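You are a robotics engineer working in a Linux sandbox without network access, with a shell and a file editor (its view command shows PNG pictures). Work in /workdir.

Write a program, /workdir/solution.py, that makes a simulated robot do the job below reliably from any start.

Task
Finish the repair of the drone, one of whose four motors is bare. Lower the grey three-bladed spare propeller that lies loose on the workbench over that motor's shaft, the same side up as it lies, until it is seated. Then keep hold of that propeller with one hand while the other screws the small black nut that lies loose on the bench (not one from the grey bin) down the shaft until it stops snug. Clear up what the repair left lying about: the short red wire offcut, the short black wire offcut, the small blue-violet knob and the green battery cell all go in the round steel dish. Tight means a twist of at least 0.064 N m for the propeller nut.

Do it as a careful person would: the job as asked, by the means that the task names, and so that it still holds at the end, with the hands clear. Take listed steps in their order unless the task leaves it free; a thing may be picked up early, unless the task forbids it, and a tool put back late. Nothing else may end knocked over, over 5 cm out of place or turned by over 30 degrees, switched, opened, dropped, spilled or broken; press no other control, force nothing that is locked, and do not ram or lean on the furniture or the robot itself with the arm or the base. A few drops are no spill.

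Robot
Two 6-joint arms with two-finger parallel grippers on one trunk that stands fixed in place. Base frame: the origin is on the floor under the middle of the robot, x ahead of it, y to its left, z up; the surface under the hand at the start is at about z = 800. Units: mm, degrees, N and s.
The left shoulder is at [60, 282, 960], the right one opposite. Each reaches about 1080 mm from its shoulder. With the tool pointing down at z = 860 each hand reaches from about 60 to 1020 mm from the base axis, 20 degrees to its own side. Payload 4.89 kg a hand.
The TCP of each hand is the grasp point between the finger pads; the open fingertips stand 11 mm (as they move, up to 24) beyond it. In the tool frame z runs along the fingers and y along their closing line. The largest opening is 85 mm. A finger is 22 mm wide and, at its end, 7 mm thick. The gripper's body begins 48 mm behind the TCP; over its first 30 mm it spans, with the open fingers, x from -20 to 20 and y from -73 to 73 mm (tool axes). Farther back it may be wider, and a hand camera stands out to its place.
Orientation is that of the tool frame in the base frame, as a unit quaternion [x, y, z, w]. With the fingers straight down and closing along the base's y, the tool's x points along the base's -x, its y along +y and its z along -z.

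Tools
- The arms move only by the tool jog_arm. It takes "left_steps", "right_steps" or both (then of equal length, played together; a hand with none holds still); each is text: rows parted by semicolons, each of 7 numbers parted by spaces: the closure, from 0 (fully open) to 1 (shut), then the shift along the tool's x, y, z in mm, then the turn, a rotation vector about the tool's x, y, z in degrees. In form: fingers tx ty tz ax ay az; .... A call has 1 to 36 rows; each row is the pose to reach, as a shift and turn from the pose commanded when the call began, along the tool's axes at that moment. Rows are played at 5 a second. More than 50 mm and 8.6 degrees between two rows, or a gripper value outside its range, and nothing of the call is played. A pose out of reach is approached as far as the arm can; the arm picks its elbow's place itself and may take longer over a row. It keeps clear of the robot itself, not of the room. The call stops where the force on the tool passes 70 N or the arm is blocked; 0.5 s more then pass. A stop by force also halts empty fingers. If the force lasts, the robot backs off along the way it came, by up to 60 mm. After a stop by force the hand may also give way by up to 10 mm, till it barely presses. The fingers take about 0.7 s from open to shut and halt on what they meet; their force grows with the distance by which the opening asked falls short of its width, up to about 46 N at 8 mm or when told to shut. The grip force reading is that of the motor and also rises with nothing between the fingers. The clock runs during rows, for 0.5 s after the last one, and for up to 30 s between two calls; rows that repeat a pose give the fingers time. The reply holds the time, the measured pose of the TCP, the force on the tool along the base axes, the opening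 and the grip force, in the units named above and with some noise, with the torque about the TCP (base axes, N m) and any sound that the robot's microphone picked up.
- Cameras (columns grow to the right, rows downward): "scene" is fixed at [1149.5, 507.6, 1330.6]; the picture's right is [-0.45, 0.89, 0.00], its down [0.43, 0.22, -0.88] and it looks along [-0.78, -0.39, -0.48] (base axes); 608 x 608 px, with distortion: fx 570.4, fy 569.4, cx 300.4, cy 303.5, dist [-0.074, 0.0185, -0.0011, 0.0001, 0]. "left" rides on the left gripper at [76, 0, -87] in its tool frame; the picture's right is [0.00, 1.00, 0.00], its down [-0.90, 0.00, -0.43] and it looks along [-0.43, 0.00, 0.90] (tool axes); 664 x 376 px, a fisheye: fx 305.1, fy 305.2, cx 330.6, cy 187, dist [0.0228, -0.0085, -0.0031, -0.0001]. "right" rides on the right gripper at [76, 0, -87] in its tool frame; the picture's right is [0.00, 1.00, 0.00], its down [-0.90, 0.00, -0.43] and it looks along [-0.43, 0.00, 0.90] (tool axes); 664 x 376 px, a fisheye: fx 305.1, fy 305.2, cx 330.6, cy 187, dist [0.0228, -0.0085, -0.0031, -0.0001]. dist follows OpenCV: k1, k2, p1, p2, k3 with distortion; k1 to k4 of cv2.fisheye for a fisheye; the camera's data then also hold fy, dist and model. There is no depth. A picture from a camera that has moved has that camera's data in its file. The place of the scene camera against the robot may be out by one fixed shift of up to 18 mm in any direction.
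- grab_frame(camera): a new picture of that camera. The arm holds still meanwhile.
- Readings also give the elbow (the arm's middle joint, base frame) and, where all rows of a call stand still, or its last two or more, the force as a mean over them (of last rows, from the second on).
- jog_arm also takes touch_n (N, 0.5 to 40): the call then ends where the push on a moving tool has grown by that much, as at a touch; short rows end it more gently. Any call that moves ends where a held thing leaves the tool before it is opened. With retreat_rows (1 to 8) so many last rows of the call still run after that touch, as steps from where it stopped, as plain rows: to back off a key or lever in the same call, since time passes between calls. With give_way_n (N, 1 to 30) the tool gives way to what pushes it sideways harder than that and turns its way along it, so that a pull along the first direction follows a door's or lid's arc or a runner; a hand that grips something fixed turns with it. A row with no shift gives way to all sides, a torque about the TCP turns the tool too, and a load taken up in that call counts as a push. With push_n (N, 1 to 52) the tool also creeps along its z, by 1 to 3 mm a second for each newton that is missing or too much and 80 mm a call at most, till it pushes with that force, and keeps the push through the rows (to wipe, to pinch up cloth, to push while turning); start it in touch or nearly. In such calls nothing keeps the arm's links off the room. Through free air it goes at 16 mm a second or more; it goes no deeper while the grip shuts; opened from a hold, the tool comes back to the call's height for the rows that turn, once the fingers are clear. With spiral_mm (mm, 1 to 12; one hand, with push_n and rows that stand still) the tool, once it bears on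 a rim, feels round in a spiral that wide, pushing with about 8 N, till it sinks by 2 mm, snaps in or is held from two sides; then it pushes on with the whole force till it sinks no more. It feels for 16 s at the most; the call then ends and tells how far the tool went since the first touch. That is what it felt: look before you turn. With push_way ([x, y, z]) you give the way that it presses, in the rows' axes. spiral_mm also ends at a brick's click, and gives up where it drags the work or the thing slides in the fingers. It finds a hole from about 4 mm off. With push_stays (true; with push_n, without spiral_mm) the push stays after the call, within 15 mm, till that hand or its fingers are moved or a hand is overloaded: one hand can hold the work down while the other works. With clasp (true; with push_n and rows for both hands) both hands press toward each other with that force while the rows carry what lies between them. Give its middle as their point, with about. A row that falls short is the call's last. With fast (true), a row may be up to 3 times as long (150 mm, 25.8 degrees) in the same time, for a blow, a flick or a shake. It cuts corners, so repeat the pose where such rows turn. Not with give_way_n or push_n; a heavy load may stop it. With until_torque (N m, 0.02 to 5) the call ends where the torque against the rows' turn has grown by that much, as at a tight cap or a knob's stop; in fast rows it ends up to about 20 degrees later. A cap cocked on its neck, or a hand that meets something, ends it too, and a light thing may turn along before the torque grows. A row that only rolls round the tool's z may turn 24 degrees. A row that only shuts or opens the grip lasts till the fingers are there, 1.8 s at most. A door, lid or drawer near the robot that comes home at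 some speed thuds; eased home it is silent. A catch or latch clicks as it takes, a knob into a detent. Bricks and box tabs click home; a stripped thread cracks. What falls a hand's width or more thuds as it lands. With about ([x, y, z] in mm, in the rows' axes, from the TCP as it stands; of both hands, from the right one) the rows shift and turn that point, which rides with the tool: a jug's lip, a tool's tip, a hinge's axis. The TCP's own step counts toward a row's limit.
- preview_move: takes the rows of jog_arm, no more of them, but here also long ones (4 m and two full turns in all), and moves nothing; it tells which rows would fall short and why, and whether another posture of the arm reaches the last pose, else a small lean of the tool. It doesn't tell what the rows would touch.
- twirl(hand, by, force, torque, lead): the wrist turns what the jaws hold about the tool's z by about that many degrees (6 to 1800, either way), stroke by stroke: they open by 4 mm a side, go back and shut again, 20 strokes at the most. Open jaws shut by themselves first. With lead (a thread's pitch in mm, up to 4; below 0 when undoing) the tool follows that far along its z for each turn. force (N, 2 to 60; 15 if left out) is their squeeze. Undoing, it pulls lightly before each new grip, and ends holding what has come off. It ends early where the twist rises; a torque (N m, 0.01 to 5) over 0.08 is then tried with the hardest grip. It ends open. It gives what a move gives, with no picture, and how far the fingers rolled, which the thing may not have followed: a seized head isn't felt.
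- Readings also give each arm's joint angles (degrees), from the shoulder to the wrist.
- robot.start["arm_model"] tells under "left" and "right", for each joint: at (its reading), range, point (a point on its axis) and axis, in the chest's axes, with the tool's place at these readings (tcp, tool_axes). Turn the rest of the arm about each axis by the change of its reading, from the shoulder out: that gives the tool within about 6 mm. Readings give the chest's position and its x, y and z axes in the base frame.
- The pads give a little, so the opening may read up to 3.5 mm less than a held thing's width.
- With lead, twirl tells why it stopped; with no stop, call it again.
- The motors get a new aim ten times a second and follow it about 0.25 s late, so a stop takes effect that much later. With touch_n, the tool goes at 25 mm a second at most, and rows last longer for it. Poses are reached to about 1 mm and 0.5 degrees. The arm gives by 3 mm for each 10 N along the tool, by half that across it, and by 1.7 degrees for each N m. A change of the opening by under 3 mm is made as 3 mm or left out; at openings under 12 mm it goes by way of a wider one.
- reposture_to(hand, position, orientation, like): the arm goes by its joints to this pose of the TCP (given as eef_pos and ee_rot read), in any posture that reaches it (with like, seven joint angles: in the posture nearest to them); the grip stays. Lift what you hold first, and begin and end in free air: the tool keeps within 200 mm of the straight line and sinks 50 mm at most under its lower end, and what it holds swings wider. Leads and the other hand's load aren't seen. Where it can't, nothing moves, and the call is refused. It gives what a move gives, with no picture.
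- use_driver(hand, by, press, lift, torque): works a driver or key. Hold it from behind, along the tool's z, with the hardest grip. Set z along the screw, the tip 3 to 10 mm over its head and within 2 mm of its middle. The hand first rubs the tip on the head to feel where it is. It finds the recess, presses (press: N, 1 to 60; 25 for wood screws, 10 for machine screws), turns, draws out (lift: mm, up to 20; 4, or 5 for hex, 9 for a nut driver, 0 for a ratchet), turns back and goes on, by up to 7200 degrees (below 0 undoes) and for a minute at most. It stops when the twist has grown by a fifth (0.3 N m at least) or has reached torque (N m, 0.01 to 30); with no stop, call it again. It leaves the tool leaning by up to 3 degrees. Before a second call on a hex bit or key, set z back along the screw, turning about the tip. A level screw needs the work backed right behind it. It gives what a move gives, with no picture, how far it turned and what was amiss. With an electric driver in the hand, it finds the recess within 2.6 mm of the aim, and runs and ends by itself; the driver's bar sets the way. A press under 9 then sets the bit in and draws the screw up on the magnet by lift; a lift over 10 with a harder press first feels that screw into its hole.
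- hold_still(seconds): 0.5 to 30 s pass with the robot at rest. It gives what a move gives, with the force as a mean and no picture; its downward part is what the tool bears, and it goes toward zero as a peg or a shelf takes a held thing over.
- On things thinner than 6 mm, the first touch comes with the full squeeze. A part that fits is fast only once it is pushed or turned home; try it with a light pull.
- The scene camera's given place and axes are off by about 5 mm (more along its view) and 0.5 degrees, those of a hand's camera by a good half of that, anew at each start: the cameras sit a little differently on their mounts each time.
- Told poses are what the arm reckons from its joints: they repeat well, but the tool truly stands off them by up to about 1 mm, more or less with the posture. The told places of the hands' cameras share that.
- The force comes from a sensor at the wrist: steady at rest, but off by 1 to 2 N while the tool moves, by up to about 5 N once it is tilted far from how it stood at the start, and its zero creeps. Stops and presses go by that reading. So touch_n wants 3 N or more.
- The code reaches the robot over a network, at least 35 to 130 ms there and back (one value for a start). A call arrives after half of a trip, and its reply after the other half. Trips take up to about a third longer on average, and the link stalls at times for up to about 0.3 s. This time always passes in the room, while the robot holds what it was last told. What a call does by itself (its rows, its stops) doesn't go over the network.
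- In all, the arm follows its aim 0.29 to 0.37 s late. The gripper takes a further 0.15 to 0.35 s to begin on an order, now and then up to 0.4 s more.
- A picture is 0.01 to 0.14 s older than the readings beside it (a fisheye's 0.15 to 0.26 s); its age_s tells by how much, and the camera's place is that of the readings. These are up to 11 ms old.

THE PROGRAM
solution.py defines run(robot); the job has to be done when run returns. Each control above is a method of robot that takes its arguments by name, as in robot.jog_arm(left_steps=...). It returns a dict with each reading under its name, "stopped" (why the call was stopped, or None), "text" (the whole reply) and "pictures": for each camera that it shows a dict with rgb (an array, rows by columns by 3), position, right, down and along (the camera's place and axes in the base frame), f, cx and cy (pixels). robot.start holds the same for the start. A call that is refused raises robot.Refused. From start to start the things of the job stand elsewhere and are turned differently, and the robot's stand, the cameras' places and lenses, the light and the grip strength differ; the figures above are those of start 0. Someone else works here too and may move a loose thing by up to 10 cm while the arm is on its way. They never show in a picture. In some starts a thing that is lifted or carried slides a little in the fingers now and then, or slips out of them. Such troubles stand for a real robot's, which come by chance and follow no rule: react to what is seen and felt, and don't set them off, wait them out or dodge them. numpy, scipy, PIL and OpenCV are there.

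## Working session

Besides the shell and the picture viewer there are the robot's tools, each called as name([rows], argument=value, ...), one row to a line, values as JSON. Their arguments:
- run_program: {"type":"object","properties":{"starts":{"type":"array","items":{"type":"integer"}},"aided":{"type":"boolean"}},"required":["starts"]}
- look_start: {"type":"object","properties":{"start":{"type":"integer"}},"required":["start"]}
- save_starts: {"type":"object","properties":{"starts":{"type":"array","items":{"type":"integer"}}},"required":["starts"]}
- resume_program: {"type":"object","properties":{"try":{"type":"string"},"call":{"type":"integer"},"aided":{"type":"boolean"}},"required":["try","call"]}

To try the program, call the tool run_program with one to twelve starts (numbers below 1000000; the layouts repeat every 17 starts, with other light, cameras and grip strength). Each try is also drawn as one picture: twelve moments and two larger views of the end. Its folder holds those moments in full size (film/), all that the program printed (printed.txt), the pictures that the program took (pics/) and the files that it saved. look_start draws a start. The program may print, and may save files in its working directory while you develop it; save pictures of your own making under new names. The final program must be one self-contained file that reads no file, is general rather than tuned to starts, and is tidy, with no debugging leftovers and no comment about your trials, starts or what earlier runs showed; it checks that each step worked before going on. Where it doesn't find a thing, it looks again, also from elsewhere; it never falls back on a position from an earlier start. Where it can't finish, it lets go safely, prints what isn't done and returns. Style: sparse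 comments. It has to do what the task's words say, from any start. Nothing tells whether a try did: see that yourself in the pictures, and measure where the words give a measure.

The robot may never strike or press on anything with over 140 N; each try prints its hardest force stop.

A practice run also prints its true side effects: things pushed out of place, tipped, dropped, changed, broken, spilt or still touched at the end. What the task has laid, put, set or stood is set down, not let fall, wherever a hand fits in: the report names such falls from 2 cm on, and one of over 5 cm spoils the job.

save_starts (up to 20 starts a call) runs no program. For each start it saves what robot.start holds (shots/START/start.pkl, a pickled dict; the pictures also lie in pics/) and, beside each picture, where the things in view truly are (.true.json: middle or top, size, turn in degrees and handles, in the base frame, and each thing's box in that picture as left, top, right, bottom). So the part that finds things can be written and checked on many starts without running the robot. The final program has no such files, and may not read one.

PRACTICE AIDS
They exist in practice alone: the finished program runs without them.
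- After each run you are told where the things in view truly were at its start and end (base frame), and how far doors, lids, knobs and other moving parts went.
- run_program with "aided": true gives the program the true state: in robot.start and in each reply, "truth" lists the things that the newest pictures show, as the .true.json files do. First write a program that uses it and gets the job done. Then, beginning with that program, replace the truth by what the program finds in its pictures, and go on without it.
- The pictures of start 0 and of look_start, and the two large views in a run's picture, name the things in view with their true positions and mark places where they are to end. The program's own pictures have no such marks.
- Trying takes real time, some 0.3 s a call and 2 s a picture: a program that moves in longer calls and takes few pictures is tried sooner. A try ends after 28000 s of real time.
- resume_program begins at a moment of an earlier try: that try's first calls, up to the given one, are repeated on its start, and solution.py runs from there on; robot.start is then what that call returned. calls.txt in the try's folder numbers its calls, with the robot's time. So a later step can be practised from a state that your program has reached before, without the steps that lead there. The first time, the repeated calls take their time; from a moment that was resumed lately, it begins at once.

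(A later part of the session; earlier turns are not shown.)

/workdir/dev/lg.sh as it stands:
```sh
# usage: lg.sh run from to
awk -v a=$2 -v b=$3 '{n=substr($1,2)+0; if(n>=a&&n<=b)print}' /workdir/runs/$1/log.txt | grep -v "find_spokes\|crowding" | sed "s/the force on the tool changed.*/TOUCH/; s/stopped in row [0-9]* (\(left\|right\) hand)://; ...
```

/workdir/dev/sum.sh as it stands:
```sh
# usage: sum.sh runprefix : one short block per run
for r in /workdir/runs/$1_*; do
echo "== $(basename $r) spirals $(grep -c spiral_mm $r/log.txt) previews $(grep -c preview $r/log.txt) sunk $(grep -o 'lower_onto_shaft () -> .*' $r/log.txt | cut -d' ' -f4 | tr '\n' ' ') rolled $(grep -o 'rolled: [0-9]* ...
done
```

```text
truly, at the start (base frame, mm): drone motor middle [802.0, 77.0, 859.0], turned to 0.0 degrees (shut 0.0, open 360.0); clockwise spare propeller middle [517.0, 402.0, 805.0], turned -157.0 degrees; lithium cell middle [494.0, -18.0, 809.0], turned -81.0 degrees; steel parts dish middle [538.0, -263.0, 815.0], turned -100.0 degrees; control knob middle [600.0, -68.0, 810.0], turned 84.0 degrees; wire offcut middle [565.0, 54.0, 802.0], turned -4.0 degrees; wire offcut middle [704.0, -142.0, 802.0], turned -95.0 degrees; deep kit box catch middle [685.0, -254.0, 854.0], turned to 90.0 degrees (shut 0.0, open 90.0); servo plug middle [666.0, -338.0, 857.0], turned 167.0 degrees; deep kit box catch middle [651.0, -335.0, 854.0], turned to 90.0 degrees (shut 0.0, open 90.0); joystick module middle [712.0, -294.0, 851.0], turned 67.0 degrees; thumb stick middle [725.0, -300.0, 851.0], turned to -0.0 degrees (shut -25.0, open 25.0); servo lead middle [713.0, -386.0, 863.0]; buzzer middle [756.0, -286.0, 846.0], turned 170.0 degrees; servo horn middle [737.0, -391.0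, 866.0], turned to -0.0 degrees (shut -90.0, open 90.0); relay middle [755.0, -328.0, 846.0], turned 170.0 degrees
truly, at the end (base frame, mm): drone motor middle [802.0, 78.0, 859.0], turned to 1.7 degrees (shut 0.0, open 360.0); clockwise spare propeller middle [818.0, 77.0, 873.0], turned 65.0 degrees; lithium cell middle [545.0, -263.0, 823.0], turned -1.0 degrees; steel parts dish middle [538.0, -263.0, 815.0], turned -100.0 degrees; control knob middle [509.0, -263.0, 824.0], turned 3.0 degrees; wire offcut middle [533.0, -243.0, 816.0], turned 79.0 degrees; wire offcut middle [532.0, -283.0, 816.0], turned -82.0 degrees; voltage knob middle [533.0, -678.0, 884.0], turned to 0.0 degrees (shut 0.0, open 270.0); marker pen middle [380.0, -660.0, 809.0], turned -100.0 degrees; supply power button middle [590.0, -596.0, 829.0], slid to -0.0 (shut 0.0, open 3.0); output button middle [571.0, -629.0, 829.0], slid to -0.0 (shut 0.0, open 3.0); deep kit box catch middle [651.0, -335.0, 854.0], turned to 90.0 degrees (shut 0.0, open 90.0); servo plug middle [666.0, -338.0, 857.0], turned 167.0 degrees; masking tape middle [540.0, 220.0, 812.0], turned 180.0 degrees; bench power supply middle [611.0, -671.0, 864.0], turned -120.0 degrees; servo lead middle [713.0, -386.0, 863.0]
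truly, parts that move: drone motor turns from 0 (shut) to 360 (open) degrees: 0 at the start, 0 to 1.7 on the way, 1.7 at the end; deep kit box catch turns from 0 (shut) to 90 (open) degrees: 90 at the start, 90 to 90 on the way, 90 at the end; deep kit box catch turns from 0 (shut) to 90 (open) degrees: 90 at the start, 90 to 90 on the way, 90 at the end; thumb stick turns from -25 (shut) to 25 (open) degrees: -0 at the start, -0 to -0 on the way, -0 at the end; servo horn turns from -90 (shut) to 90 (open) degrees: -0 at the start, -0 to -0 on the way, -0 at the end; pitch stick turns from -28 (shut) to 28 (open) degrees: 0 at the start, 0 to 0 on the way, 0 at the end; voltage knob turns from 0 (shut) to 270 (open) degrees: 0 at the start, 0 to 0 on the way, 0 at the end; radio power switch slides from 0 (shut) to 8 (open) mm: -0 at the start, -0 to -0 on the way, -0 at the end
[251] real 1014 cpu 56 clock 529.1

start 104: the program ran to its end; ended at 575 s after 269 calls; force stops 0; side effects: none; picture: runs/030_start104/film.png
truly, at the start (base frame, mm): drone motor middle [752.0, 27.0, 859.0], turned to 0.0 degrees (shut 0.0, open 360.0); clockwise spare propeller middle [417.0, 424.0, 805.0], turned -28.0 degrees; lithium cell middle [451.0, -89.0, 809.0], turned -116.0 degrees; steel parts dish middle [479.0, -269.0, 815.0], turned -122.0 degrees; control knob middle [524.0, -134.0, 810.0], turned -32.0 degrees; wire offcut middle [536.0, 38.0, 802.0], turned 123.0 degrees; wire offcut middle [641.0, -132.0, 802.0], turned 155.0 degrees; deep kit box catch middle [635.0, -304.0, 854.0], turned to 90.0 degrees (shut 0.0, open 90.0); deep kit box catch middle [601.0, -385.0, 854.0], turned to 90.0 degrees (shut 0.0, open 90.0); servo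 plug middle [616.0, -388.0, 857.0], turned 167.0 degrees; joystick module middle [662.0, -344.0, 851.0], turned 67.0 degrees; thumb stick middle [675.0, -350.0, 851.0], turned to -0.0 degrees (shut -25.0, open 25.0); propeller nut middle [701.0, -160.0, 879.0], turned 180.0 degrees; pitch stick middle [688.0, 314.0, 861.0], turned to 0.0 degrees (shut -28.0, open 28.0); anticlockwise propeller middle [692.0, -147.0, 873.0], turned 180.0 degrees; sensor board middle [681.0, -289.0, 833.0], turned -113.0 degrees
truly, at the end (base frame, mm): drone motor middle [752.0, 27.0, 859.0], turned to -0.7 degrees (shut 0.0, open 360.0); clockwise spare propeller middle [744.0, 41.0, 873.0], turned -174.0 degrees; lithium cell middle [506.0, -268.0, 823.0], turned 180.0 degrees; steel parts dish middle [479.0, -269.0, 815.0], turned -122.0 degrees; control knob middle [450.0, -269.0, 824.0], turned -65.0 degrees; wire offcut middle [476.0, -247.0, 816.0], turned 78.0 degrees; wire offcut middle [475.0, -291.0, 816.0], turned 101.0 degrees; deep kit box catch middle [601.0, -385.0, 854.0], turned to 90.0 degrees (shut 0.0, open 90.0); servo plug middle [616.0, -388.0, 857.0], turned 167.0 degrees; servo lead middle [663.0, -436.0, 863.0]; supply power button middle [540.0, -646.0, 829.0], slid to -0.0 (shut 0.0, open 3.0); plastic cell tub middle [585.0, 575.0, 818.0], turned -176.0 degrees; voltage knob middle [483.0, -728.0, 884.0], turned to 0.0 degrees (shut 0.0, open 270.0); deep kit box catch middle [635.0, -304.0, 854.0], turned to 90.0 degrees (shut 0.0, open 90.0); throttle stick middle [676.0, 406.0, 858.0], turned to -28.0 degrees (shut -28.0, open 28.0); output button middle [521.0, -679.0, 829.0], slid to -0.0 (shut 0.0, open 3.0)
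truly, parts that move: drone motor turns from 0 (shut) to 360 (open) degrees: 0 at the start, -1 to 0 on the way, -0.7 at the end; deep kit box catch turns from 0 (shut) to 90 (open) degrees: 90 at the start, 90 to 90 on the way, 90 at the end; deep kit box catch turns from 0 (shut) to 90 (open) degrees: 90 at the start, 90 to 90 on the way, 90 at the end; thumb stick turns from -25 (shut) to 25 (open) degrees: -0 at the start, -0 to -0 on the way, -0 at the end; pitch stick turns from -28 (shut) to 28 (open) degrees: 0 at the start, 0 to 0 on the way, 0 at the end; deep kit box catch turns from 0 (shut) to 90 (open) degrees: 90 at the start, 90 to 90 on the way, 90 at the end; supply power button slides from 0 (shut) to 3 (open) mm: -0 at the start, -0 to -0 on the way, -0 at the end; voltage knob turns from 0 (shut) to 270 (open) degrees: 0 at the start, 0 to 0 on the way, 0 at the end
[269] real 1034 cpu 54 clock 574.7

start 105: the program ran to its end; ended at 575 s after 276 calls; force stops 0; side effects: none; picture: runs/030_start105/film.png
truly, at the start (base frame, mm): drone motor middle [752.0, -23.0, 859.0], turned to 0.0 degrees (shut 0.0, open 360.0); clockwise spare propeller middle [381.0, 274.0, 805.0], turned -97.0 degrees; lithium cell middle [434.0, -119.0, 809.0], turned 165.0 degrees; steel parts dish middle [478.0, -317.0, 815.0], turned -34.0 degrees; control knob middle [554.0, -132.0, 810.0], turned -177.0 degrees; wire offcut middle [525.0, -80.0, 802.0], turned 8.0 degrees; wire offcut middle [593.0, -220.0, 802.0], turned -91.0 degrees; deep kit box catch middle [635.0, -354.0, 854.0], turned to 90.0 degrees (shut 0.0, open 90.0); servo plug middle [616.0, -438.0, 857.0], turned 167.0 degrees; deep kit box catch middle [601.0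, -435.0, 854.0], turned to 90.0 degrees (shut 0.0, open 90.0); joystick module middle [662.0, -394.0, 851.0], turned 67.0 degrees; thumb stick middle [675.0, -400.0, 851.0], turned to -0.0 degrees (shut -25.0, open 25.0); servo lead middle [663.0, -486.0, 863.0]; servo horn middle [687.0, -491.0, 866.0], turned to -0.0 degrees (shut -90.0, open 90.0); masking tape middle [490.0, 120.0, 812.0], turned 180.0 degrees; buzzer middle [705.0, -386.0, 846.0], turned 170.0 degrees
truly, at the end (base frame, mm): drone motor middle [752.0, -22.0, 859.0], turned to -10.4 degrees (shut 0.0, open 360.0); clockwise spare propeller middle [768.0, -24.0, 873.0], turned 58.0 degrees; lithium cell middle [504.0, -317.0, 823.0], turned 180.0 degrees; steel parts dish middle [478.0, -317.0, 815.0], turned -34.0 degrees; control knob middle [450.0, -316.0, 824.0], turned 136.0 degrees; wire offcut middle [473.0, -293.0, 816.0], turned 78.0 degrees; wire offcut middle [469.0, -339.0, 816.0], turned -101.0 degrees; deep kit box catch middle [601.0, -435.0, 854.0], turned to 90.0 degrees (shut 0.0, open 90.0); servo plug middle [616.0, -438.0, 857.0], turned 167.0 degrees; deep kit box catch middle [635.0, -354.0, 854.0], turned to 90.0 degrees (shut 0.0, open 90.0); servo lead middle [663.0, -486.0, 863.0]; joystick module middle [662.0, -394.0, 851.0], turned 67.0 degrees; thumb stick middle [675.0, -400.0, 851.0], turned to -0.0 degrees (shut -25.0, open 25.0); throttle stick middle [676.0, 356.0, 858.0], turned to -28.0 degrees (shut -28.0, open 28.0); servo middle [693.0, -489.0, 851.0], turned 173.0 degrees; harness wire middle [687.0, -473.0, 840.0]
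truly, parts that move: drone motor turns from 0 (shut) to 360 (open) degrees: 0 at the start, -10.4 to 0 on the way, -10.4 at the end; deep kit box catch turns from 0 (shut) to 90 (open) degrees: 90 at the start, 90 to 90 on the way, 90 at the end; deep kit box catch turns from 0 (shut) to 90 (open) degrees: 90 at the start, 90 to 90 on the way, 90 at the end; thumb stick turns from -25 (shut) to 25 (open) degrees: -0 at the start, -0 to -0 on the way, -0 at the end; servo horn turns from -90 (shut) to 90 (open) degrees: -0 at the start, -0 to -0 on the way, -0 at the end; pitch stick turns from -28 (shut) to 28 (open) degrees: 0 at the start, 0 to 0 on the way, 0 at the end; radio power switch slides from 0 (shut) to 8 (open) mm: -0 at the start, -0 to -0 on the way, -0 at the end; throttle stick turns from -28 (shut) to 28 (open) degrees: -28 at the start, -28 to -28 on the way, -28 at the end
[244] put the cell in the dish: the fingers did not close on it
[276] real 1060 cpu 59 clock 574.6

start 106: the program ran to its end; ended at 621 s after 290 calls; force stops 0; side effects: none; picture: runs/030_start106/film.png
truly, at the start (base frame, mm): drone motor middle [702.0, -23.0, 859.0], turned to 0.0 degrees (shut 0.0, open 360.0); clockwise spare propeller middle [312.0, 356.0, 805.0], turned 143.0 degrees; lithium cell middle [324.0, -94.0, 809.0], turned -18.0 degrees; steel parts dish middle [381.0, -343.0, 815.0], turned -124.0 degrees; control knob middle [419.0, -186.0, 810.0], turned -125.0 degrees; wire offcut middle [392.0, -64.0, 802.0], turned 76.0 degrees; wire offcut middle [485.0, -212.0, 802.0], turned 80.0 degrees; pitch stick middle [638.0, 264.0, 861.0], turned to 0.0 degrees (shut -28.0, open 28.0); glass fuse middle [546.0,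 200.0, 802.0], turned -90.0 degrees; masking tape middle [440.0, 120.0, 812.0], turned 180.0 degrees; deep kit box catch middle [551.0, -435.0, 854.0], turned to 90.0 degrees (shut 0.0, open 90.0); servo plug middle [566.0, -438.0, 857.0], turned 167.0 degrees; deep kit box catch middle [585.0, -354.0, 854.0], turned to 90.0 degrees (shut 0.0, open 90.0); radio power switch middle [634.0, 314.0, 846.0], slid to -0.0 (shut 0.0, open 8.0); joystick module middle [612.0, -394.0, 851.0], turned 67.0 degrees; test probe middle [666.0, 121.0, 805.0], turned 174.0 degrees
truly, at the end (base frame, mm): drone motor middle [703.0, -22.0, 859.0], turned to 7.7 degrees (shut 0.0, open 360.0); clockwise spare propeller middle [694.0, -36.0, 873.0], turned -56.0 degrees; lithium cell middle [405.0, -344.0, 823.0], turned 0.0 degrees; steel parts dish middle [381.0, -343.0, 815.0], turned -124.0 degrees; control knob middle [352.0, -344.0, 824.0], turned -155.0 degrees; wire offcut middle [377.0, -322.0, 816.0], turned 79.0 degrees; wire offcut middle [374.0, -367.0, 816.0], turned -101.0 degrees; deep kit box catch middle [551.0, -435.0, 854.0], turned to 90.0 degrees (shut 0.0, open 90.0); servo plug middle [566.0, -438.0, 857.0], turned 167.0 degrees; servo lead middle [613.0, -486.0, 863.0]; plastic cell tub middle [535.0, 525.0, 818.0], turned -176.0 degrees; deep kit box catch middle [585.0, -354.0, 854.0], turned to 90.0 degrees (shut 0.0, open 90.0); joystick module middle [612.0, -394.0, 851.0], turned 67.0 degrees; servo horn middle [637.0, -491.0, 866.0], turned to -0.0 degrees (shut -90.0, open 90.0); thumb stick middle [625.0, -400.0, 851.0], turned to -0.0 degrees (shut -25.0, open 25.0); throttle stick middle [626.0, 356.0, 858.0], turned to -28.0 degrees (shut -28.0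, open 28.0)
truly, parts that move: drone motor turns from 0 (shut) to 360 (open) degrees: 0 at the start, 0 to 7.8 on the way, 7.7 at the end; pitch stick turns from -28 (shut) to 28 (open) degrees: 0 at the start, 0 to 0 on the way, 0 at the end; deep kit box catch turns from 0 (shut) to 90 (open) degrees: 90 at the start, 90 to 90 on the way, 90 at the end; deep kit box catch turns from 0 (shut) to 90 (open) degrees: 90 at the start, 90 to 90 on the way, 90 at the end; radio power switch slides from 0 (shut) to 8 (open) mm: -0 at the start, -0 to -0 on the way, -0 at the end; servo horn turns from -90 (shut) to 90 (open) degrees: -0 at the start, -0 to -0 on the way, -0 at the end; thumb stick turns from -25 (shut) to 25 (open) degrees: -0 at the start, -0 to -0 on the way, -0 at the end; throttle stick turns from -28 (shut) to 28 (open) degrees: -28 at the start, -28 to -28 on the way, -28 at the end
[258] put the cell in the dish: it has been moved
[290] real 1156 cpu 59 clock 621.1

start 107: the program ran to its end; ended at 558 s after 263 calls; force stops 0; side effects: none; picture: runs/030_start107/film.png
truly, at the start (base frame, mm): drone motor middle [702.0, 77.0, 859.0], turned to 0.0 degrees (shut 0.0, open 360.0); clockwise spare propeller middle [421.0, 389.0, 805.0], turned 169.0 degrees; lithium cell middle [302.0, -89.0, 809.0], turned -28.0 degrees; steel parts dish middle [382.0, -226.0, 815.0], turned -53.0 degrees; control knob middle [407.0, 14.0, 810.0], turned -27.0 degrees; wire offcut middle [492.0, 31.0, 802.0], turned -81.0 degrees; wire offcut middle [568.0, -61.0, 802.0], turned -134.0 degrees; deep kit box catch middle [585.0, -254.0, 854.0], turned to 90.0 degrees (shut 0.0, open 90.0); propeller nut middle [651.0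, -110.0, 879.0], turned 180.0 degrees; anticlockwise propeller middle [642.0, -97.0, 873.0], turned 180.0 degrees; joystick module middle [612.0, -294.0, 851.0], turned 67.0 degrees; deep kit box catch middle [551.0, -335.0, 854.0], turned to 90.0 degrees (shut 0.0, open 90.0); servo plug middle [566.0, -338.0, 857.0], turned 167.0 degrees; thumb stick middle [625.0, -300.0, 851.0], turned to -0.0 degrees (shut -25.0, open 25.0); drone motor middle [651.0, -110.0, 859.0], turned to -0.0 degrees (shut 0.0, open 360.0); sensor board middle [631.0, -239.0, 833.0], turned -113.0 degrees
truly, at the end (base frame, mm): drone motor middle [700.0, 77.0, 859.0], turned to 0.4 degrees (shut 0.0, open 360.0); clockwise spare propeller middle [717.0, 78.0, 873.0], turned 70.0 degrees; lithium cell middle [389.0, -226.0, 823.0], turned -179.0 degrees; steel parts dish middle [382.0, -226.0, 815.0], turned -53.0 degrees; control knob middle [354.0, -227.0, 824.0], turned -82.0 degrees; wire offcut middle [377.0, -205.0, 816.0], turned 78.0 degrees; wire offcut middle [374.0, -247.0, 816.0], turned -101.0 degrees; deep kit box catch middle [551.0, -335.0, 854.0], turned to 90.0 degrees (shut 0.0, open 90.0); servo plug middle [566.0, -338.0, 857.0], turned 167.0 degrees; supply power button middle [490.0, -596.0, 829.0], slid to -0.0 (shut 0.0, open 3.0); voltage knob middle [433.0, -678.0, 884.0], turned to 0.0 degrees (shut 0.0, open 270.0); servo lead middle [613.0, -386.0, 863.0]; output button middle [471.0, -629.0, 829.0], slid to -0.0 (shut 0.0, open 3.0); throttle stick middle [626.0, 456.0, 858.0], turned to -28.0 degrees (shut -28.0, open 28.0); bench power supply middle [511.0, -670.0, 864.0], turned -120.0 degrees; radio power switch middle [634.0, 414.0, 846.0], slid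 to -0.0 (shut 0.0, open 8.0)
truly, parts that move: drone motor turns from 0 (shut) to 360 (open) degrees: 0 at the start, -0.1 to 0 on the way, -0.1 at the end; deep kit box catch turns from 0 (shut) to 90 (open) degrees: 90 at the start, 90 to 90 on the way, 90 at the end; deep kit box catch turns from 0 (shut) to 90 (open) degrees: 90 at the start, 90 to 90 on the way, 90 at the end; thumb stick turns from -25 (shut) to 25 (open) degrees: -0 at the start, -0 to -0 on the way, -0 at the end; drone motor turns from 0 (shut) to 360 (open) degrees: -0 at the start, -0 to -0 on the way, 0 at the end; drone motor turns from 0 (shut) to 360 (open) degrees: 0 at the start, -0.1 to 0.4 on the way, 0.4 at the end; deep kit box catch turns from 0 (shut) to 90 (open) degrees: 90 at the start, 90 to 90 on the way, 90 at the end; supply power button slides from 0 (shut) to 3 (open) mm: -0 at the start, -0 to -0 on the way, -0 at the end
[263] real 1042 cpu 55 clock 558.2

start 108: the program ran to its end; ended at 545 s after 253 calls; force stops 0; side effects: none; picture: runs/030_start108/film.png
truly, at the start (base frame, mm): drone motor middle [752.0, 27.0, 859.0], turned to 0.0 degrees (shut 0.0, open 360.0); clockwise spare propeller middle [482.0, 403.0, 805.0], turned 145.0 degrees; lithium cell middle [412.0, -44.0, 809.0], turned -48.0 degrees; steel parts dish middle [496.0, -175.0, 815.0], turned -172.0 degrees; control knob middle [495.0, -71.0, 810.0], turned -171.0 degrees; wire offcut middle [536.0, 64.0, 802.0], turned -89.0 degrees; wire offcut middle [568.0, -59.0, 802.0], turned -43.0 degrees; pitch stick middle [688.0, 314.0, 861.0], turned to 0.0 degrees (shut -28.0, open 28.0); radio power switch middle [684.0, 364.0, 846.0], slid to -0.0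 (shut 0.0, open 8.0); glass fuse middle [596.0, 250.0, 802.0], turned -90.0 degrees; throttle stick middle [676.0, 406.0, 858.0], turned to -28.0 degrees (shut -28.0, open 28.0); deep kit box catch middle [635.0, -304.0, 854.0], turned to 90.0 degrees (shut 0.0, open 90.0); radio transmitter middle [690.0, 360.0, 821.0], turned -90.0 degrees; servo plug middle [616.0, -388.0, 857.0], turned 167.0 degrees; masking tape middle [490.0, 170.0, 812.0], turned 180.0 degrees; joystick module middle [662.0, -344.0, 851.0], turned 67.0 degrees
truly, at the end (base frame, mm): drone motor middle [752.0, 27.0, 859.0], turned to -0.9 degrees (shut 0.0, open 360.0); clockwise spare propeller middle [743.0, 41.0, 873.0], turned -171.0 degrees; lithium cell middle [516.0, -175.0, 823.0], turned 0.0 degrees; steel parts dish middle [496.0, -175.0, 815.0], turned -172.0 degrees; control knob middle [467.0, -176.0, 824.0], turned 149.0 degrees; wire offcut middle [488.0, -153.0, 816.0], turned -78.0 degrees; wire offcut middle [491.0, -199.0, 816.0], turned 101.0 degrees; deep kit box catch middle [601.0, -385.0, 854.0], turned to 90.0 degrees (shut 0.0, open 90.0); servo plug middle [616.0, -388.0, 857.0], turned 167.0 degrees; servo lead middle [663.0, -436.0, 863.0]; supply power button middle [540.0, -646.0, 829.0], slid to -0.0 (shut 0.0, open 3.0); plastic cell tub middle [585.0, 575.0, 818.0], turned -176.0 degrees; voltage knob middle [483.0, -728.0, 884.0], turned to 0.0 degrees (shut 0.0, open 270.0); deep kit box catch middle [635.0, -304.0, 854.0], turned to 90.0 degrees (shut 0.0, open 90.0); throttle stick middle [676.0, 406.0, 858.0], turned to -28.0 degrees (shut -28.0, open 28.0); output button middle [521.0, -679.0, 829.0], slid to -0.0 (shut 0.0, open 3.0)
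truly, parts that move: drone motor turns from 0 (shut) to 360 (open) degrees: 0 at the start, -0.9 to 0 on the way, -0.9 at the end; pitch stick turns from -28 (shut) to 28 (open) degrees: 0 at the start, 0 to 0 on the way, 0 at the end; radio power switch slides from 0 (shut) to 8 (open) mm: -0 at the start, -0 to -0 on the way, -0 at the end; throttle stick turns from -28 (shut) to 28 (open) degrees: -28 at the start, -28 to -28 on the way, -28 at the end; deep kit box catch turns from 0 (shut) to 90 (open) degrees: 90 at the start, 90 to 90 on the way, 90 at the end; arming switch turns from 0 (shut) to 40 (open) degrees: -0 at the start, -0 to -0 on the way, -0 at the end; deep kit box catch turns from 0 (shut) to 90 (open) degrees: 90 at the start, 90 to 90 on the way, 90 at the end; supply power button slides from 0 (shut) to 3 (open) mm: -0 at the start, -0 to -0 on the way, -0 at the end
[253] real 992 cpu 58 clock 545.1

start 109: the program ran to its end; ended at 579 s after 261 calls; force stops 0; side effects: none; picture: runs/030_start109/film.png
truly, at the start (base frame, mm): drone motor middle [802.0, 27.0, 859.0], turned to 0.0 degrees (shut 0.0, open 360.0); clockwise spare propeller middle [522.0, 399.0, 805.0], turned 60.0 degrees; lithium cell middle [417.0, -82.0, 809.0], turned -99.0 degrees; steel parts dish middle [519.0, -254.0, 815.0], turned 23.0 degrees; control knob middle [553.0, -43.0, 810.0], turned -17.0 degrees; wire offcut middle [582.0, 64.0, 802.0], turned 123.0 degrees; wire offcut middle [691.0, -144.0, 802.0], turned -19.0 degrees; pitch stick middle [738.0, 314.0, 861.0], turned to 0.0 degrees (shut -28.0, open 28.0); glass fuse middle [646.0, 250.0, 802.0], turned -90.0 degrees; radio power switch middle [734.0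, 364.0, 846.0], slid to -0.0 (shut 0.0, open 8.0); masking tape middle [540.0, 170.0, 812.0], turned -180.0 degrees; throttle stick middle [726.0, 406.0, 858.0], turned to -28.0 degrees (shut -28.0, open 28.0); propeller nut middle [751.0, -160.0, 879.0], turned -180.0 degrees; deep kit box catch middle [686.0, -304.0, 854.0], turned to 90.0 degrees (shut 0.0, open 90.0); radio transmitter middle [740.0, 360.0, 821.0], turned -90.0 degrees; anticlockwise propeller middle [742.0, -147.0, 873.0], turned -180.0 degrees
truly, at the end (base frame, mm): drone motor middle [802.0, 28.0, 859.0], turned to 9.2 degrees (shut 0.0, open 360.0); clockwise spare propeller middle [794.0, 15.0, 873.0], turned -57.0 degrees; lithium cell middle [554.0, -255.0, 823.0], turned -180.0 degrees; steel parts dish middle [519.0, -254.0, 815.0], turned 23.0 degrees; control knob middle [489.0, -254.0, 824.0], turned -57.0 degrees; wire offcut middle [513.0, -232.0, 816.0], turned 79.0 degrees; wire offcut middle [510.0, -275.0, 816.0], turned 88.0 degrees; deep kit box catch middle [651.0, -384.0, 854.0], turned to 90.0 degrees (shut 0.0, open 90.0); servo plug middle [666.0, -388.0, 857.0], turned 167.0 degrees; voltage knob middle [533.0, -727.0, 884.0], turned to 0.0 degrees (shut 0.0, open 270.0); plastic cell tub middle [635.0, 575.0, 818.0], turned -176.0 degrees; marker pen middle [380.0, -710.0, 809.0], turned -100.0 degrees; output button middle [571.0, -679.0, 829.0], slid to -0.0 (shut 0.0, open 3.0); servo lead middle [713.0, -436.0, 863.0]; nut driver middle [480.0, 681.0, 812.0], turned -90.0 degrees; deep kit box catch middle [686.0, -304.0, 854.0], turned to 90.0 degrees (shut 0.0, open 90.0)
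truly, parts that move: drone motor turns from 0 (shut) to 360 (open) degrees: 0 at the start, 0 to 10.2 on the way, 9.2 at the end; pitch stick turns from -28 (shut) to 28 (open) degrees: 0 at the start, 0 to 0 on the way, 0 at the end; radio power switch slides from 0 (shut) to 8 (open) mm: -0 at the start, -0 to -0 on the way, -0 at the end; throttle stick turns from -28 (shut) to 28 (open) degrees: -28 at the start, -28 to -28 on the way, -28 at the end; deep kit box catch turns from 0 (shut) to 90 (open) degrees: 90 at the start, 90 to 90 on the way, 90 at the end; arming switch turns from 0 (shut) to 40 (open) degrees: -0 at the start, -0 to -0 on the way, -0 at the end; deep kit box catch turns from 0 (shut) to 90 (open) degrees: 90 at the start, 90 to 90 on the way, 90 at the end; voltage knob turns from 0 (shut) to 270 (open) degrees: 0 at the start, 0 to 0 on the way, 0 at the end
[261] real 1125 cpu 57 clock 578.9

start 110: the program ran to its end; ended at 531 s after 258 calls; force stops 0; side effects: none; picture: runs/030_start110/film.png
truly, at the start (base frame, mm): drone motor middle [752.0, 77.0, 859.0], turned to 0.0 degrees (shut 0.0, open 360.0); clockwise spare propeller middle [446.0, 407.0, 805.0], turned 25.0 degrees; lithium cell middle [358.0, -2.0, 809.0], turned -62.0 degrees; steel parts dish middle [447.0, -132.0, 815.0], turned -35.0 degrees; control knob middle [552.0, 20.0, 810.0], turned -145.0 degrees; wire offcut middle [437.0, 127.0, 802.0], turned 154.0 degrees; wire offcut middle [635.0, -7.0, 802.0], turned 48.0 degrees; pitch stick middle [688.0, 364.0, 861.0], turned to 0.0 degrees (shut -28.0, open 28.0); radio power switch middle [684.0, 414.0, 846.0], slid to -0.0 (shut 0.0, open 8.0); throttle stick middle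 [676.0, 456.0, 858.0], turned to -28.0 degrees (shut -28.0, open 28.0); propeller nut middle [701.0, -110.0, 879.0], turned 180.0 degrees; anticlockwise propeller middle [692.0, -97.0, 873.0], turned 180.0 degrees; deep kit box catch middle [635.0, -254.0, 854.0], turned to 90.0 degrees (shut 0.0, open 90.0); glass fuse middle [596.0, 300.0, 802.0], turned -90.0 degrees; radio transmitter middle [690.0, 410.0, 821.0], turned -90.0 degrees; arming switch middle [721.0, 472.0, 858.0], turned to -0.0 degrees (shut 0.0, open 40.0)
truly, at the end (base frame, mm): drone motor middle [749.0, 77.0, 859.0], turned to -54.2 degrees (shut 0.0, open 360.0); clockwise spare propeller middle [740.0, 90.0, 873.0], turned -171.0 degrees; lithium cell middle [473.0, -132.0, 823.0], turned 0.0 degrees; steel parts dish middle [447.0, -132.0, 815.0], turned -35.0 degrees; control knob middle [417.0, -132.0, 824.0], turned 159.0 degrees; wire offcut middle [442.0, -108.0, 816.0], turned 79.0 degrees; wire offcut middle [439.0, -152.0, 816.0], turned -101.0 degrees; voltage knob middle [483.0, -678.0, 884.0], turned to 0.0 degrees (shut 0.0, open 270.0); supply power button middle [540.0, -596.0, 829.0], slid to -0.0 (shut 0.0, open 3.0); deep kit box catch middle [601.0, -335.0, 854.0], turned to 90.0 degrees (shut 0.0, open 90.0); output button middle [521.0, -629.0, 829.0], slid to -0.0 (shut 0.0, open 3.0); servo plug middle [616.0, -338.0, 857.0], turned 167.0 degrees; servo lead middle [663.0, -386.0, 863.0]; marker pen middle [330.0, -660.0, 809.0], turned -100.0 degrees; bench power supply middle [561.0, -670.0, 864.0], turned -120.0 degrees; throttle stick middle [676.0, 456.0, 858.0], turned to -28.0 degrees (shut -28.0, open 28.0)
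truly, parts that move: drone motor turns from 0 (shut) to 360 (open) degrees: 0 at the start, -54.2 to 0 on the way, -54.2 at the end; pitch stick turns from -28 (shut) to 28 (open) degrees: 0 at the start, 0 to 0 on the way, 0 at the end; radio power switch slides from 0 (shut) to 8 (open) mm: -0 at the start, -0 to -0 on the way, -0 at the end; throttle stick turns from -28 (shut) to 28 (open) degrees: -28 at the start, -28 to -28 on the way, -28 at the end; deep kit box catch turns from 0 (shut) to 90 (open) degrees: 90 at the start, 90 to 90 on the way, 90 at the end; arming switch turns from 0 (shut) to 40 (open) degrees: -0 at the start, -0 to -0 on the way, -0 at the end; voltage knob turns from 0 (shut) to 270 (open) degrees: 0 at the start, 0 to 0 on the way, 0 at the end; supply power button slides from 0 (shut) to 3 (open) mm: -0 at the start, -0 to -0 on the way, -0 at the end
[258] real 983 cpu 56 clock 531.2

start 111: the program ran to its end; ended at 537 s after 252 calls; force stops 0; side effects: none; picture: runs/030_start111/film.png
truly, at the start (base frame, mm): drone motor middle [702.0, -23.0, 859.0], turned to 0.0 degrees (shut 0.0, open 360.0); clockwise spare propeller middle [348.0, 300.0, 805.0], turned -59.0 degrees; lithium cell middle [393.0, -114.0, 809.0], turned -74.0 degrees; steel parts dish middle [432.0, -298.0, 815.0], turned 149.0 degrees; control knob middle [453.0, -179.0, 810.0], turned -148.0 degrees; wire offcut middle [445.0, -61.0, 802.0], turned -166.0 degrees; wire offcut middle [484.0, -96.0, 802.0], turned 165.0 degrees; pitch stick middle [638.0, 264.0, 861.0], turned to 0.0 degrees (shut -28.0, open 28.0); propeller nut middle [651.0, -210.0, 879.0], turned 180.0 degrees; radio power switch middle [634.0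, 314.0, 846.0], slid to -0.0 (shut 0.0, open 8.0); anticlockwise propeller middle [642.0, -197.0, 873.0], turned 180.0 degrees; black battery lead middle [773.0, -218.0, 915.0]; throttle stick middle [626.0, 356.0, 858.0], turned to -28.0 degrees (shut -28.0, open 28.0); red battery lead middle [775.0, -225.0, 913.0]; deep kit box catch middle [585.0, -354.0, 854.0], turned to 90.0 degrees (shut 0.0, open 90.0); drone battery plug middle [761.0, -217.0, 897.0], turned 166.0 degrees
truly, at the end (base frame, mm): drone motor middle [703.0, -21.0, 859.0], turned to -2.6 degrees (shut 0.0, open 360.0); clockwise spare propeller middle [719.0, -23.0, 873.0], turned 59.0 degrees; lithium cell middle [454.0, -299.0, 823.0], turned 180.0 degrees; steel parts dish middle [432.0, -298.0, 815.0], turned 149.0 degrees; control knob middle [405.0, -299.0, 824.0], turned 137.0 degrees; wire offcut middle [431.0, -275.0, 816.0], turned 82.0 degrees; wire offcut middle [424.0, -321.0, 816.0], turned -101.0 degrees; deep kit box catch middle [551.0, -435.0, 854.0], turned to 90.0 degrees (shut 0.0, open 90.0); servo plug middle [566.0, -438.0, 857.0], turned 167.0 degrees; servo lead middle [613.0, -486.0, 863.0]; deep kit box catch middle [585.0, -354.0, 854.0], turned to 90.0 degrees (shut 0.0, open 90.0); plastic cell tub middle [535.0, 525.0, 818.0], turned -176.0 degrees; joystick module middle [612.0, -394.0, 851.0], turned 67.0 degrees; thumb stick middle [625.0, -400.0, 851.0], turned to -0.0 degrees (shut -25.0, open 25.0); throttle stick middle [626.0, 356.0, 858.0], turned to -28.0 degrees (shut -28.0, open 28.0); servo middle [643.0, -489.0, 851.0], turned 173.0 degrees
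truly, parts that move: drone motor turns from 0 (shut) to 360 (open) degrees: 0 at the start, -2.6 to 0 on the way, -2.6 at the end; pitch stick turns from -28 (shut) to 28 (open) degrees: 0 at the start, 0 to 0 on the way, 0 at the end; radio power switch slides from 0 (shut) to 8 (open) mm: -0 at the start, -0 to -0 on the way, -0 at the end; throttle stick turns from -28 (shut) to 28 (open) degrees: -28 at the start, -28 to -28 on the way, -28 at the end; deep kit box catch turns from 0 (shut) to 90 (open) degrees: 90 at the start, 90 to 90 on the way, 90 at the end; arming switch turns from 0 (shut) to 40 (open) degrees: -0 at the start, -0 to -0 on the way, -0 at the end; deep kit box catch turns from 0 (shut) to 90 (open) degrees: 90 at the start, 90 to 90 on the way, 90 at the end; deep kit box catch turns from 0 (shut) to 90 (open) degrees: 90 at the start, 90 to 90 on the way, 90 at the end
[252] real 1023 cpu 55 clock 537.4
```

```bash
cd /workdir; sh dev/sum.sh 030; sh dev/lg.sh 030_start100 84 215 210
```

```text
== 030_start100 spirals 1 previews 0 sunk 14.48 0  rolled 1010 900 343  endz 901.6  snap 1 thud 0 calR res 0.56
== 030_start101 spirals 1 previews 0 sunk 14.51 4.10  rolled 1010 900 228  endz 901.5  snap 1 thud 0 calR res 0.53
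== 030_start102 spirals 0 previews 0 sunk 14.41 4.30  rolled 1010 900 230  endz 902.2  snap 1 thud 0 calR res 0.08
== 030_start103 spirals 0 previews 0 sunk 14.80 4.20  rolled 1010 900 230  endz 902.0  snap 1 thud 0 calR res 0.2
== 030_start104 spirals 0 previews 0 sunk 14.70 4.00  rolled 1010 900 253  endz 900.7  snap 1 thud 0 calR res 0.12
== 030_start105 spirals 1 previews 0 sunk 14.71 4.10  rolled 1010 900 259  endz 901.6  snap 1 thud 0 calR res 0.47
== 030_start106 spirals 1 previews 0 sunk 13.51 4.01  rolled 1010 900 225  endz 902.2  snap 1 thud 0 calR res 0.37
== 030_start107 spirals 1 previews 0 sunk 14.90 4.50  rolled 1010 900 253  endz 902.1  snap 1 thud 0 calR res 0.33
== 030_start108 spirals 0 previews 0 sunk 14.19 4.40  rolled 1010 900 252  endz 901.9  snap 1 thud 0 calR res 0.19
== 030_start109 spirals 1 previews 0 sunk 14.58 4.30  rolled 1010 900 399 1  endz 902.0  snap 1 thud 0 calR res 0.37
== 030_start110 spirals 1 previews 0 sunk 14.30 4.20  rolled 1010 900 230  endz 901.9  snap 1 thud 0 calR res 0.08
== 030_start111 spirals 1 previews 0 sunk 14.80 4.40  rolled 1010 900 254  endz 901.7  snap 1 thud 0 calR res 0.2
[92 149s] agreed (nut) -> S([520.21  -0.06 802.  ] a41 s3.00)
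[93 149s] roomiest () -> ([520.21  -0.06 826.09],yaw-2/lean0)
[95 156s]   l  [520.0, -0.2, 875.4] F [-0.5, 0.5, 1.1] op 20.4
[97 159s]   l t8 [520.1, -0.7, 834.9] F [-0.5, 0.4, 1.2] op 20.4
[98 160s]   l t8 [520.2, 0.4, 829.3] F [-0.5, 0.4, 0.6] op 20.4
[99 162s]   l t6 [520.4, 0.3, 826.0] F [-0.4, 0.2, 1.3] op 20.4
[100 164s]   l  [520.4, 0.3, 826.0] F [-0.7, 0.3, 1.6] op 8.1
[101 165s]   l  [520.6, -0.1, 871.3] F [-0.5, 0.5, 0.2] op 0.0  the held thing left the tool
[101 165s] PRINT screw down the nut: it slipped out of the fingers
[105 172s]   l  [702.1, 27.1, 914.9] F [-0.8, 0.5, 0.2] op 20.1
[106 174s]   l t6 [701.4, 27.1, 902.9] F [-0.4, 0.1, 1.0] op 20.1
[107 176s]   l  [701.4, 27.3, 902.7] F [-0.7, 0.5, 1.1] op 4.5
[108 178s]   l  [701.4, 27.3, 902.7] F [-0.4, 0.1, 1.0] op 15.9
[108 178s] nut_is_on_shaft () -> False
[112 181s] TRUTH [('propeller', 693, 13, 873, -56.0, 0), ('eller nut', 519, 1, 803, 179.0, 0), ('eller nut', 651, -160, 879, -180.0, 0), ('propeller', 642, -148, 873, -180.0, 0)]
[119 189s] agreed (nut) -> S([519.57   0.77 802.  ] a29 s3.00)
[120 189s] roomiest () -> ([519.57   0.77 826.09],yaw-1/lean0)
[122 196s]   l  [519.4, 0.8, 840.8] F [-0.3, 0.7, 0.8] op 0.0
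[123 199s]   l t4 [519.9, 0.5, 830.6] F [-0.4, 1.0, 2.2] op 0.0
[123 199s] nut_lies_on_side () -> False
[134 211s] agreed (nut) -> S([519.57   0.75 802.  ] a18 s3.00)
[135 211s] roomiest () -> ([519.57   0.75 826.09],yaw-1/lean0)
[137 218s]   l  [519.1, 1.3, 875.8] F [-0.2, 0.5, 0.9] op 20.1
[139 221s]   l t8 [520.2, 1.4, 834.5] F [-0.7, 0.3, 1.3] op 20.1
[140 222s]   l t8 [519.6, 0.1, 829.6] F [-0.6, 0.5, 1.0] op 20.1
[141 223s]   l t8 [519.6, 1.1, 829.8] F [-0.4, 0.4, 1.1] op 20.1
[142 225s]   l t6 [519.5, 1.3, 826.0] F [-0.5, 0.3, 0.9] op 20.1
[143 226s]   l  [519.5, 1.3, 826.0] F [-0.4, 0.3, 1.1] op 8.1
[144 229s]   l  [519.5, 0.2, 871.3] F [-0.6, 0.4, -0.2] op 8.1
[148 238s]   r  [611.1, -22.2, 898.2] F [-1.8, 0.1, 0.7] op 39.9
[149 240s]   r  [636.1, -1.1, 873.9] F [-1.5, -0.4, 1.1] op 39.9
[150 242s]   r  [636.2, -1.3, 873.8] F [-1.4, 1.5, 1.1] op 15.9
[153 245s] TRUTH [('eller nut', 701, 27, 927, 121.0, 0)]
[153 245s] find_shaft_top () -> S([701.56  27.36 884.5 ] a0 s0.47)
[153 245s] nut_in_fingers () -> (0.50,0.80)
[153 245s] aim_nut () -> [ 0.5  0.  26. ]
[154 246s]   l  [702.2, 27.4, 917.1] F [-0.2, 0.1, 0.7] op 8.1
[155 248s]   l t8 [701.9, 27.5, 913.7] F [-0.7, 0.5, 0.5] op 8.1
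[156 250s]   l t6 [701.6, 27.2, 907.7] F [-0.5, 0.4, 1.3] op 8.1  TOUCH
[157 252s]   l {'push_n': 8} [701.7, 27.2, 907.7] F [-4.1, 0.9, 7.6] op 8.1
[158 269s]   l {'push_n': 8, 'spiral_mm': 3} [700.8, 29.1, 907.4] F [1.5, -4.1, 8.2] op 8.1 the left tool went since the first touch: [-1.0, 2.0, -0.3]
[159 271s]   l  [699.5, 30.7, 911.2] F [2.8, -3.3, -10.1] op 8.1
[159 271s] lower_onto_shaft () -> 0
[160 272s]   l  [698.9, 30.8, 964.6] F [-0.3, -0.1, -4.7] op 8.1  the held thing left the tool
[160 272s] PRINT screw down the nut: the left hand did not get there ( the held thing left the tool
[161 274s]   r  [636.4, -1.6, 873.5] F [-1.9, 0.2, 0.9] op 39.9
[162 274s]   r  [635.6, -1.7, 874.5] F [-1.5, 0.3, 0.8] op 39.9  the held thing left the tool
[162 274s] PRINT getting clear: the right hand did not get there ( the held thing left the tool
[163 275s]   r  [635.4, -1.7, 874.6] F [-1.5, 0.4, 0.5] op 39.9
[166 282s] PRINT getting clear: it slipped out of the fingers
[169 284s] TRUTH [('propeller', 684, 21, 873, -50.0, 0), ('eller nut', 691, 35, 884, 116.0, 0), ('eller nut', 641, -153, 879, -180.0, 0), ('propeller', 633, -140, 873, -180.0, 0)]
[172 286s] find_rotor () -> S([692.56  35.32 873.  ] a90 s0.32)
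[172 286s] find_shaft_top () -> S([690.91  35.87 884.5 ] a0 s0.54)
[172 286s] find_shaft_top () -> S([690.89  36.96 884.5 ] a0 s0.26)
[174 293s]   l  [691.0, 36.9, 914.9] F [-0.1, 0.1, 0.9] op 19.5
[175 295s]   l t6 [691.0, 36.9, 902.4] F [-0.6, 0.5, 0.4] op 19.5
[176 297s]   l  [690.9, 36.8, 902.3] F [-1.2, 0.2, 0.5] op 8.7
[177 299s]   l  [690.9, 36.8, 902.3] F [-0.5, 0.5, 0.6] op 15.9
[177 299s] nut_is_on_shaft () -> True
[179 304s]   r  [606.3, -22.0, 898.2] F [-1.6, 0.3, 0.7] op 39.6
[180 305s]   r  [628.1, 0.5, 873.9] F [-1.4, 0.0, 0.4] op 39.6
[181 308s]   r  [628.1, 0.5, 874.0] F [-1.5, 0.0, 0.4] op 15.6
[182 309s]   l  [690.7, 36.5, 902.3] F [-0.6, 0.5, 0.9] op 15.9
[183 310s]   l t8 [690.5, 36.5, 906.2] F [-0.4, 0.7, 0.2] op 15.9
[184 375s]   l twirl [690.9, 36.3, 904.8] F [-0.3, 0.7, 0.8] op 14.1 fingers rolled: 1010.0 strokes: 7
[185 376s]   l t8 [690.6, 36.3, 904.2] F [-0.5, 0.5, 0.8] op 16.8
[186 439s]   l twirl [691.3, 36.2, 901.9] F [-0.7, 0.8, 0.5] op 14.1 fingers rolled: 900.0 strokes: 6
[187 487s]   l twirl [691.5, 36.3, 901.6] F [-0.7, 0.4, 0.4] op 14.4 fingers rolled: 343.0 strokes: 6 stopped: the twist at the wrist rose to the torque asked for
[189 490s]   r  [628.0, 0.6, 873.6] F [-1.4, 0.5, 0.7] op 39.9
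[191 495s] attempt (screw down the nut,nut) -> True
[192 498s] attempt (move the left hand away) -> True
[192 498s] find_dish () -> S([ 644.02 -387.35  830.  ] a0 s0.18)
[192 498s] find_dish () -> S([ 449.34 -341.81  830.  ] a0 s0.28)
[192 498s] find_dish () -> S([ 445.68 -341.89  830.  ] a0 s0.35)
[195 500s] TRUTH [('propeller', 684, 22, 873, -50.0, 0)]
[195 500s] find_dish () -> S([ 444.39 -348.75  830.  ] a0 s0.60)
[198 502s] find_dish () -> S([ 444.58 -347.39  830.  ] a0 s0.48)
[198 502s] find_dish () -> S([ 444.7  -347.36  830.  ] a0 s0.48)
[201 505s] find_dish () -> S([ 444.19 -350.53  830.  ] a0 s0.48)
[205 510s] find_dish () -> S([ 450.86 -345.63  830.  ] a0 s0.43)
[205 510s] agreed (dish) -> S([ 446.58 -347.84  830.  ] a0 s3.00)
[208 514s] TRUTH [('eller nut', 641, -151, 879, -180.0, 0), ('propeller', 633, -138, 873, -180.0, 0), ('eller nut', 691, 36, 879, 127.0, 0)]
[215 522s] calibrate right [-1.21 -0.07 -1.77 -0.03 -0.13  0.09] [499.93 -84.58] n 3 res 0.56
[215 522s] agreed (red wire) -> S([499.93 -84.58 802.3 ] a-21 s3.00)
```

```bash
cd /workdir; grep -n "70 N\|force on the tool passe\|blocked\|backed" runs/030_start101/log.txt | cut -c1-300; grep -h "lower_onto_shaft" runs/0*/log.txt | awk '{print $NF}' | awk '$1<3.95' | sort -n | tr '\n' ' '; grep -l "lower_onto_shaft () -> \(0\|[123]\.[0-9]*\|False\)$" runs/0*/log.txt; sh dev/lg.sh 030_start101 128 200 200
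```

```text
127:[158 408s]   r  [461.4, 34.7, 827.8] F [-0.8, -0.7, 0.0] op 4.6 stops so far: 1, the hardest at 94 N stopped in row 1 (right hand): the force on the tool passed its limit at 94 N (the readings are from after the stop); the commanded pose is now the measured one
0 2.90 3.40 runs/028_start16/log.txt
runs/029_start10/log.txt
runs/029_start18/log.txt
runs/030_start100/log.txt
[129 369s] attempt (screw down the nut,nut) -> True
[130 372s] attempt (move the left hand away) -> True
[130 372s] find_dish () -> S([ 689.16 -333.51  830.  ] a0 s0.18)
[130 372s] find_dish () -> S([ 442.33 -217.1   830.  ] a0 s0.26)
[130 372s] find_dish () -> S([ 446.36 -215.46  830.  ] a0 s0.45)
[133 374s] find_dish () -> S([ 445.3  -214.33  830.  ] a0 s0.44)
[133 374s] find_dish () -> S([ 445.2 -214.3  830. ] a0 s0.44)
[136 377s] find_dish () -> S([ 452.08 -213.73  830.  ] a0 s0.39)
[140 382s] find_dish () -> S([ 443.41 -209.46  830.  ] a0 s0.41)
[140 382s] agreed (dish) -> S([ 444.3  -211.88  830.  ] a0 s2.00)
[143 386s] TRUTH [('eller nut', 753, 78, 879, 124.0, 0)]
[150 394s] calibrate right [ 3.37  0.76  1.52 -0.02  0.16  0.1 ] [471.16  25.66] n 3 res 0.53
[150 394s] agreed (red wire) -> S([471.16  25.66 802.3 ] a-19 s3.00)
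[151 394s] roomiest () -> ([458.88  29.95 824.54],yaw-19/lean0)
[153 400s]   r  [458.6, 30.0, 874.4] F [-0.4, -0.6, 0.1] op 22.4
[155 403s]   r t8 [459.0, 30.1, 832.2] F [0.1, -0.5, 0.7] op 22.4
[156 405s]   r t8 [459.0, 29.9, 828.3] F [-0.8, -0.6, 0.4] op 22.4
[157 407s]   r t4 [459.1, 30.1, 824.2] F [-0.1, -0.8, 0.4] op 22.4  TOUCH
[158 408s]   r  [461.4, 34.7, 827.8] F [-0.8, -0.7, 0.0] op 4.6 stops so far: 1, the hardest at 94 N  the force on the tool passed its limit at 94 N (the readings are from after the stop)
[159 410s]   r  [458.9, 29.7, 869.7] F [0.2, -0.6, -0.3] op 0.0 stops so far: 1, the hardest at 94 N
[159 410s] PRINT put the red wire in the dish: it slipped out of the fingers
[160 412s]   r  [458.6, 29.9, 959.9] F [-0.3, -1.0, -0.1] op 0.0 stops so far: 1, the hardest at 94 N
[162 414s]   r  [444.3, -212.3, 960.6] F [-0.7, 0.0, -0.1] op 84.7 stops so far: 1, the hardest at 94 N
[163 414s] TRUTH [('re offcut', 475, 30, 802, 168.0, 0)]
[163 414s] find_dish () -> S([ 445.53 -210.75  830.  ] a0 s0.44)
[165 417s]   r  [445.2, -211.4, 960.8] F [-0.5, -0.5, 0.0] op 84.7 stops so far: 1, the hardest at 94 N
[166 417s] find_dish () -> S([ 446.34 -213.42  830.  ] a0 s0.43)
[166 417s] lies_in_dish (red wire) -> False
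[168 420s]   r  [458.0, 30.3, 959.1] F [-0.6, -1.0, -0.2] op 84.7 stops so far: 1, the hardest at 94 N
[171 423s]   r  [518.1, 12.2, 960.2] F [-1.0, -0.6, 0.2] op 84.7 stops so far: 1, the hardest at 94 N
[174 426s]   r  [486.8, 52.8, 960.5] F [0.0, -0.5, -0.4] op 84.7 stops so far: 1, the hardest at 94 N
[175 428s]   r  [469.6, 74.4, 959.6] F [-0.5, -0.5, -0.1] op 84.7 stops so far: 1, the hardest at 94 N
[176 428s] agreed (red wire) -> S([475.66  30.19 802.3 ] a-11 s3.00)
[177 428s] roomiest () -> ([462.92  32.78 824.54],yaw-11/lean0)
[178 432s]   r  [463.1, 32.3, 959.9] F [-0.8, -0.1, -0.1] op 22.0 stops so far: 1, the hardest at 94 N
[179 434s]   r  [463.5, 32.6, 874.7] F [-0.3, -1.0, -0.1] op 22.0 stops so far: 1, the hardest at 94 N
[181 437s]   r t8 [463.1, 32.7, 832.1] F [-0.5, -0.6, 0.5] op 22.0 stops so far: 1, the hardest at 94 N
[182 438s]   r t8 [462.2, 33.0, 828.3] F [0.0, -1.0, 0.4] op 22.0 stops so far: 1, the hardest at 94 N
[183 439s]   r t8 [463.8, 33.1, 828.1] F [-0.9, -0.6, -0.5] op 22.0 stops so far: 1, the hardest at 94 N
[184 441s]   r t8 [462.3, 33.1, 828.2] F [-0.4, -0.6, -0.1] op 22.0 stops so far: 1, the hardest at 94 N
[185 442s]   r t8 [463.2, 32.3, 828.3] F [-0.1, -0.8, 0.0] op 22.0 stops so far: 1, the hardest at 94 N
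[186 444s]   r t4 [462.9, 33.6, 824.2] F [0.0, -0.9, 0.7] op 22.0 stops so far: 1, the hardest at 94 N  TOUCH
[187 446s]   r  [462.9, 33.7, 824.4] F [-0.6, 0.2, 1.2] op 4.6 stops so far: 1, the hardest at 94 N
[188 448s]   r  [462.7, 32.4, 869.4] F [-0.5, -0.6, -0.8] op 4.6 stops so far: 1, the hardest at 94 N
[189 448s] roomiest () -> ([ 437.3  -203.08  838.4 ],yaw90/lean-0)
[190 452s]   r  [438.9, -203.5, 872.3] F [-0.5, -0.1, -0.4] op 4.6 stops so far: 1, the hardest at 94 N
[191 452s] TRUTH [('re offcut', 437, -191, 851, -79.0, 4)]
[191 452s] find_dish () -> S([ 446.98 -213.2   830.  ] a0 s0.33)
[192 454s]   r t7 [437.5, -203.3, 844.3] F [-1.0, -0.8, 0.1] op 4.6 stops so far: 1, the hardest at 94 N
[193 456s]   r t5 [437.1, -202.6, 838.5] F [-0.7, -0.8, 1.8] op 4.6 stops so far: 1, the hardest at 94 N
[194 457s]   r  [437.1, -202.6, 838.5] F [-0.2, -0.4, 0.5] op 12.9 stops so far: 1, the hardest at 94 N
[196 459s]   r  [436.4, -202.8, 960.2] F [-0.7, -0.6, -0.6] op 85.1 stops so far: 1, the hardest at 94 N
[197 461s]   r  [445.2, -211.9, 959.4] F [-0.9, -0.3, 0.5] op 85.1 stops so far: 1, the hardest at 94 N
[198 461s] TRUTH [('re offcut', 435, -191, 816, -76.0, 0)]
[198 461s] find_dish () -> S([ 445.21 -210.25  830.  ] a0 s0.43)
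[198 461s] lies_in_dish (red wire) -> True
[198 461s] attempt (put the red wire in the dish,red wire) -> True
[200 465s]   r  [577.3, 7.1, 960.8] F [-0.5, -0.4, 0.2] op 85.1 stops so far: 1, the hardest at 94 N
```

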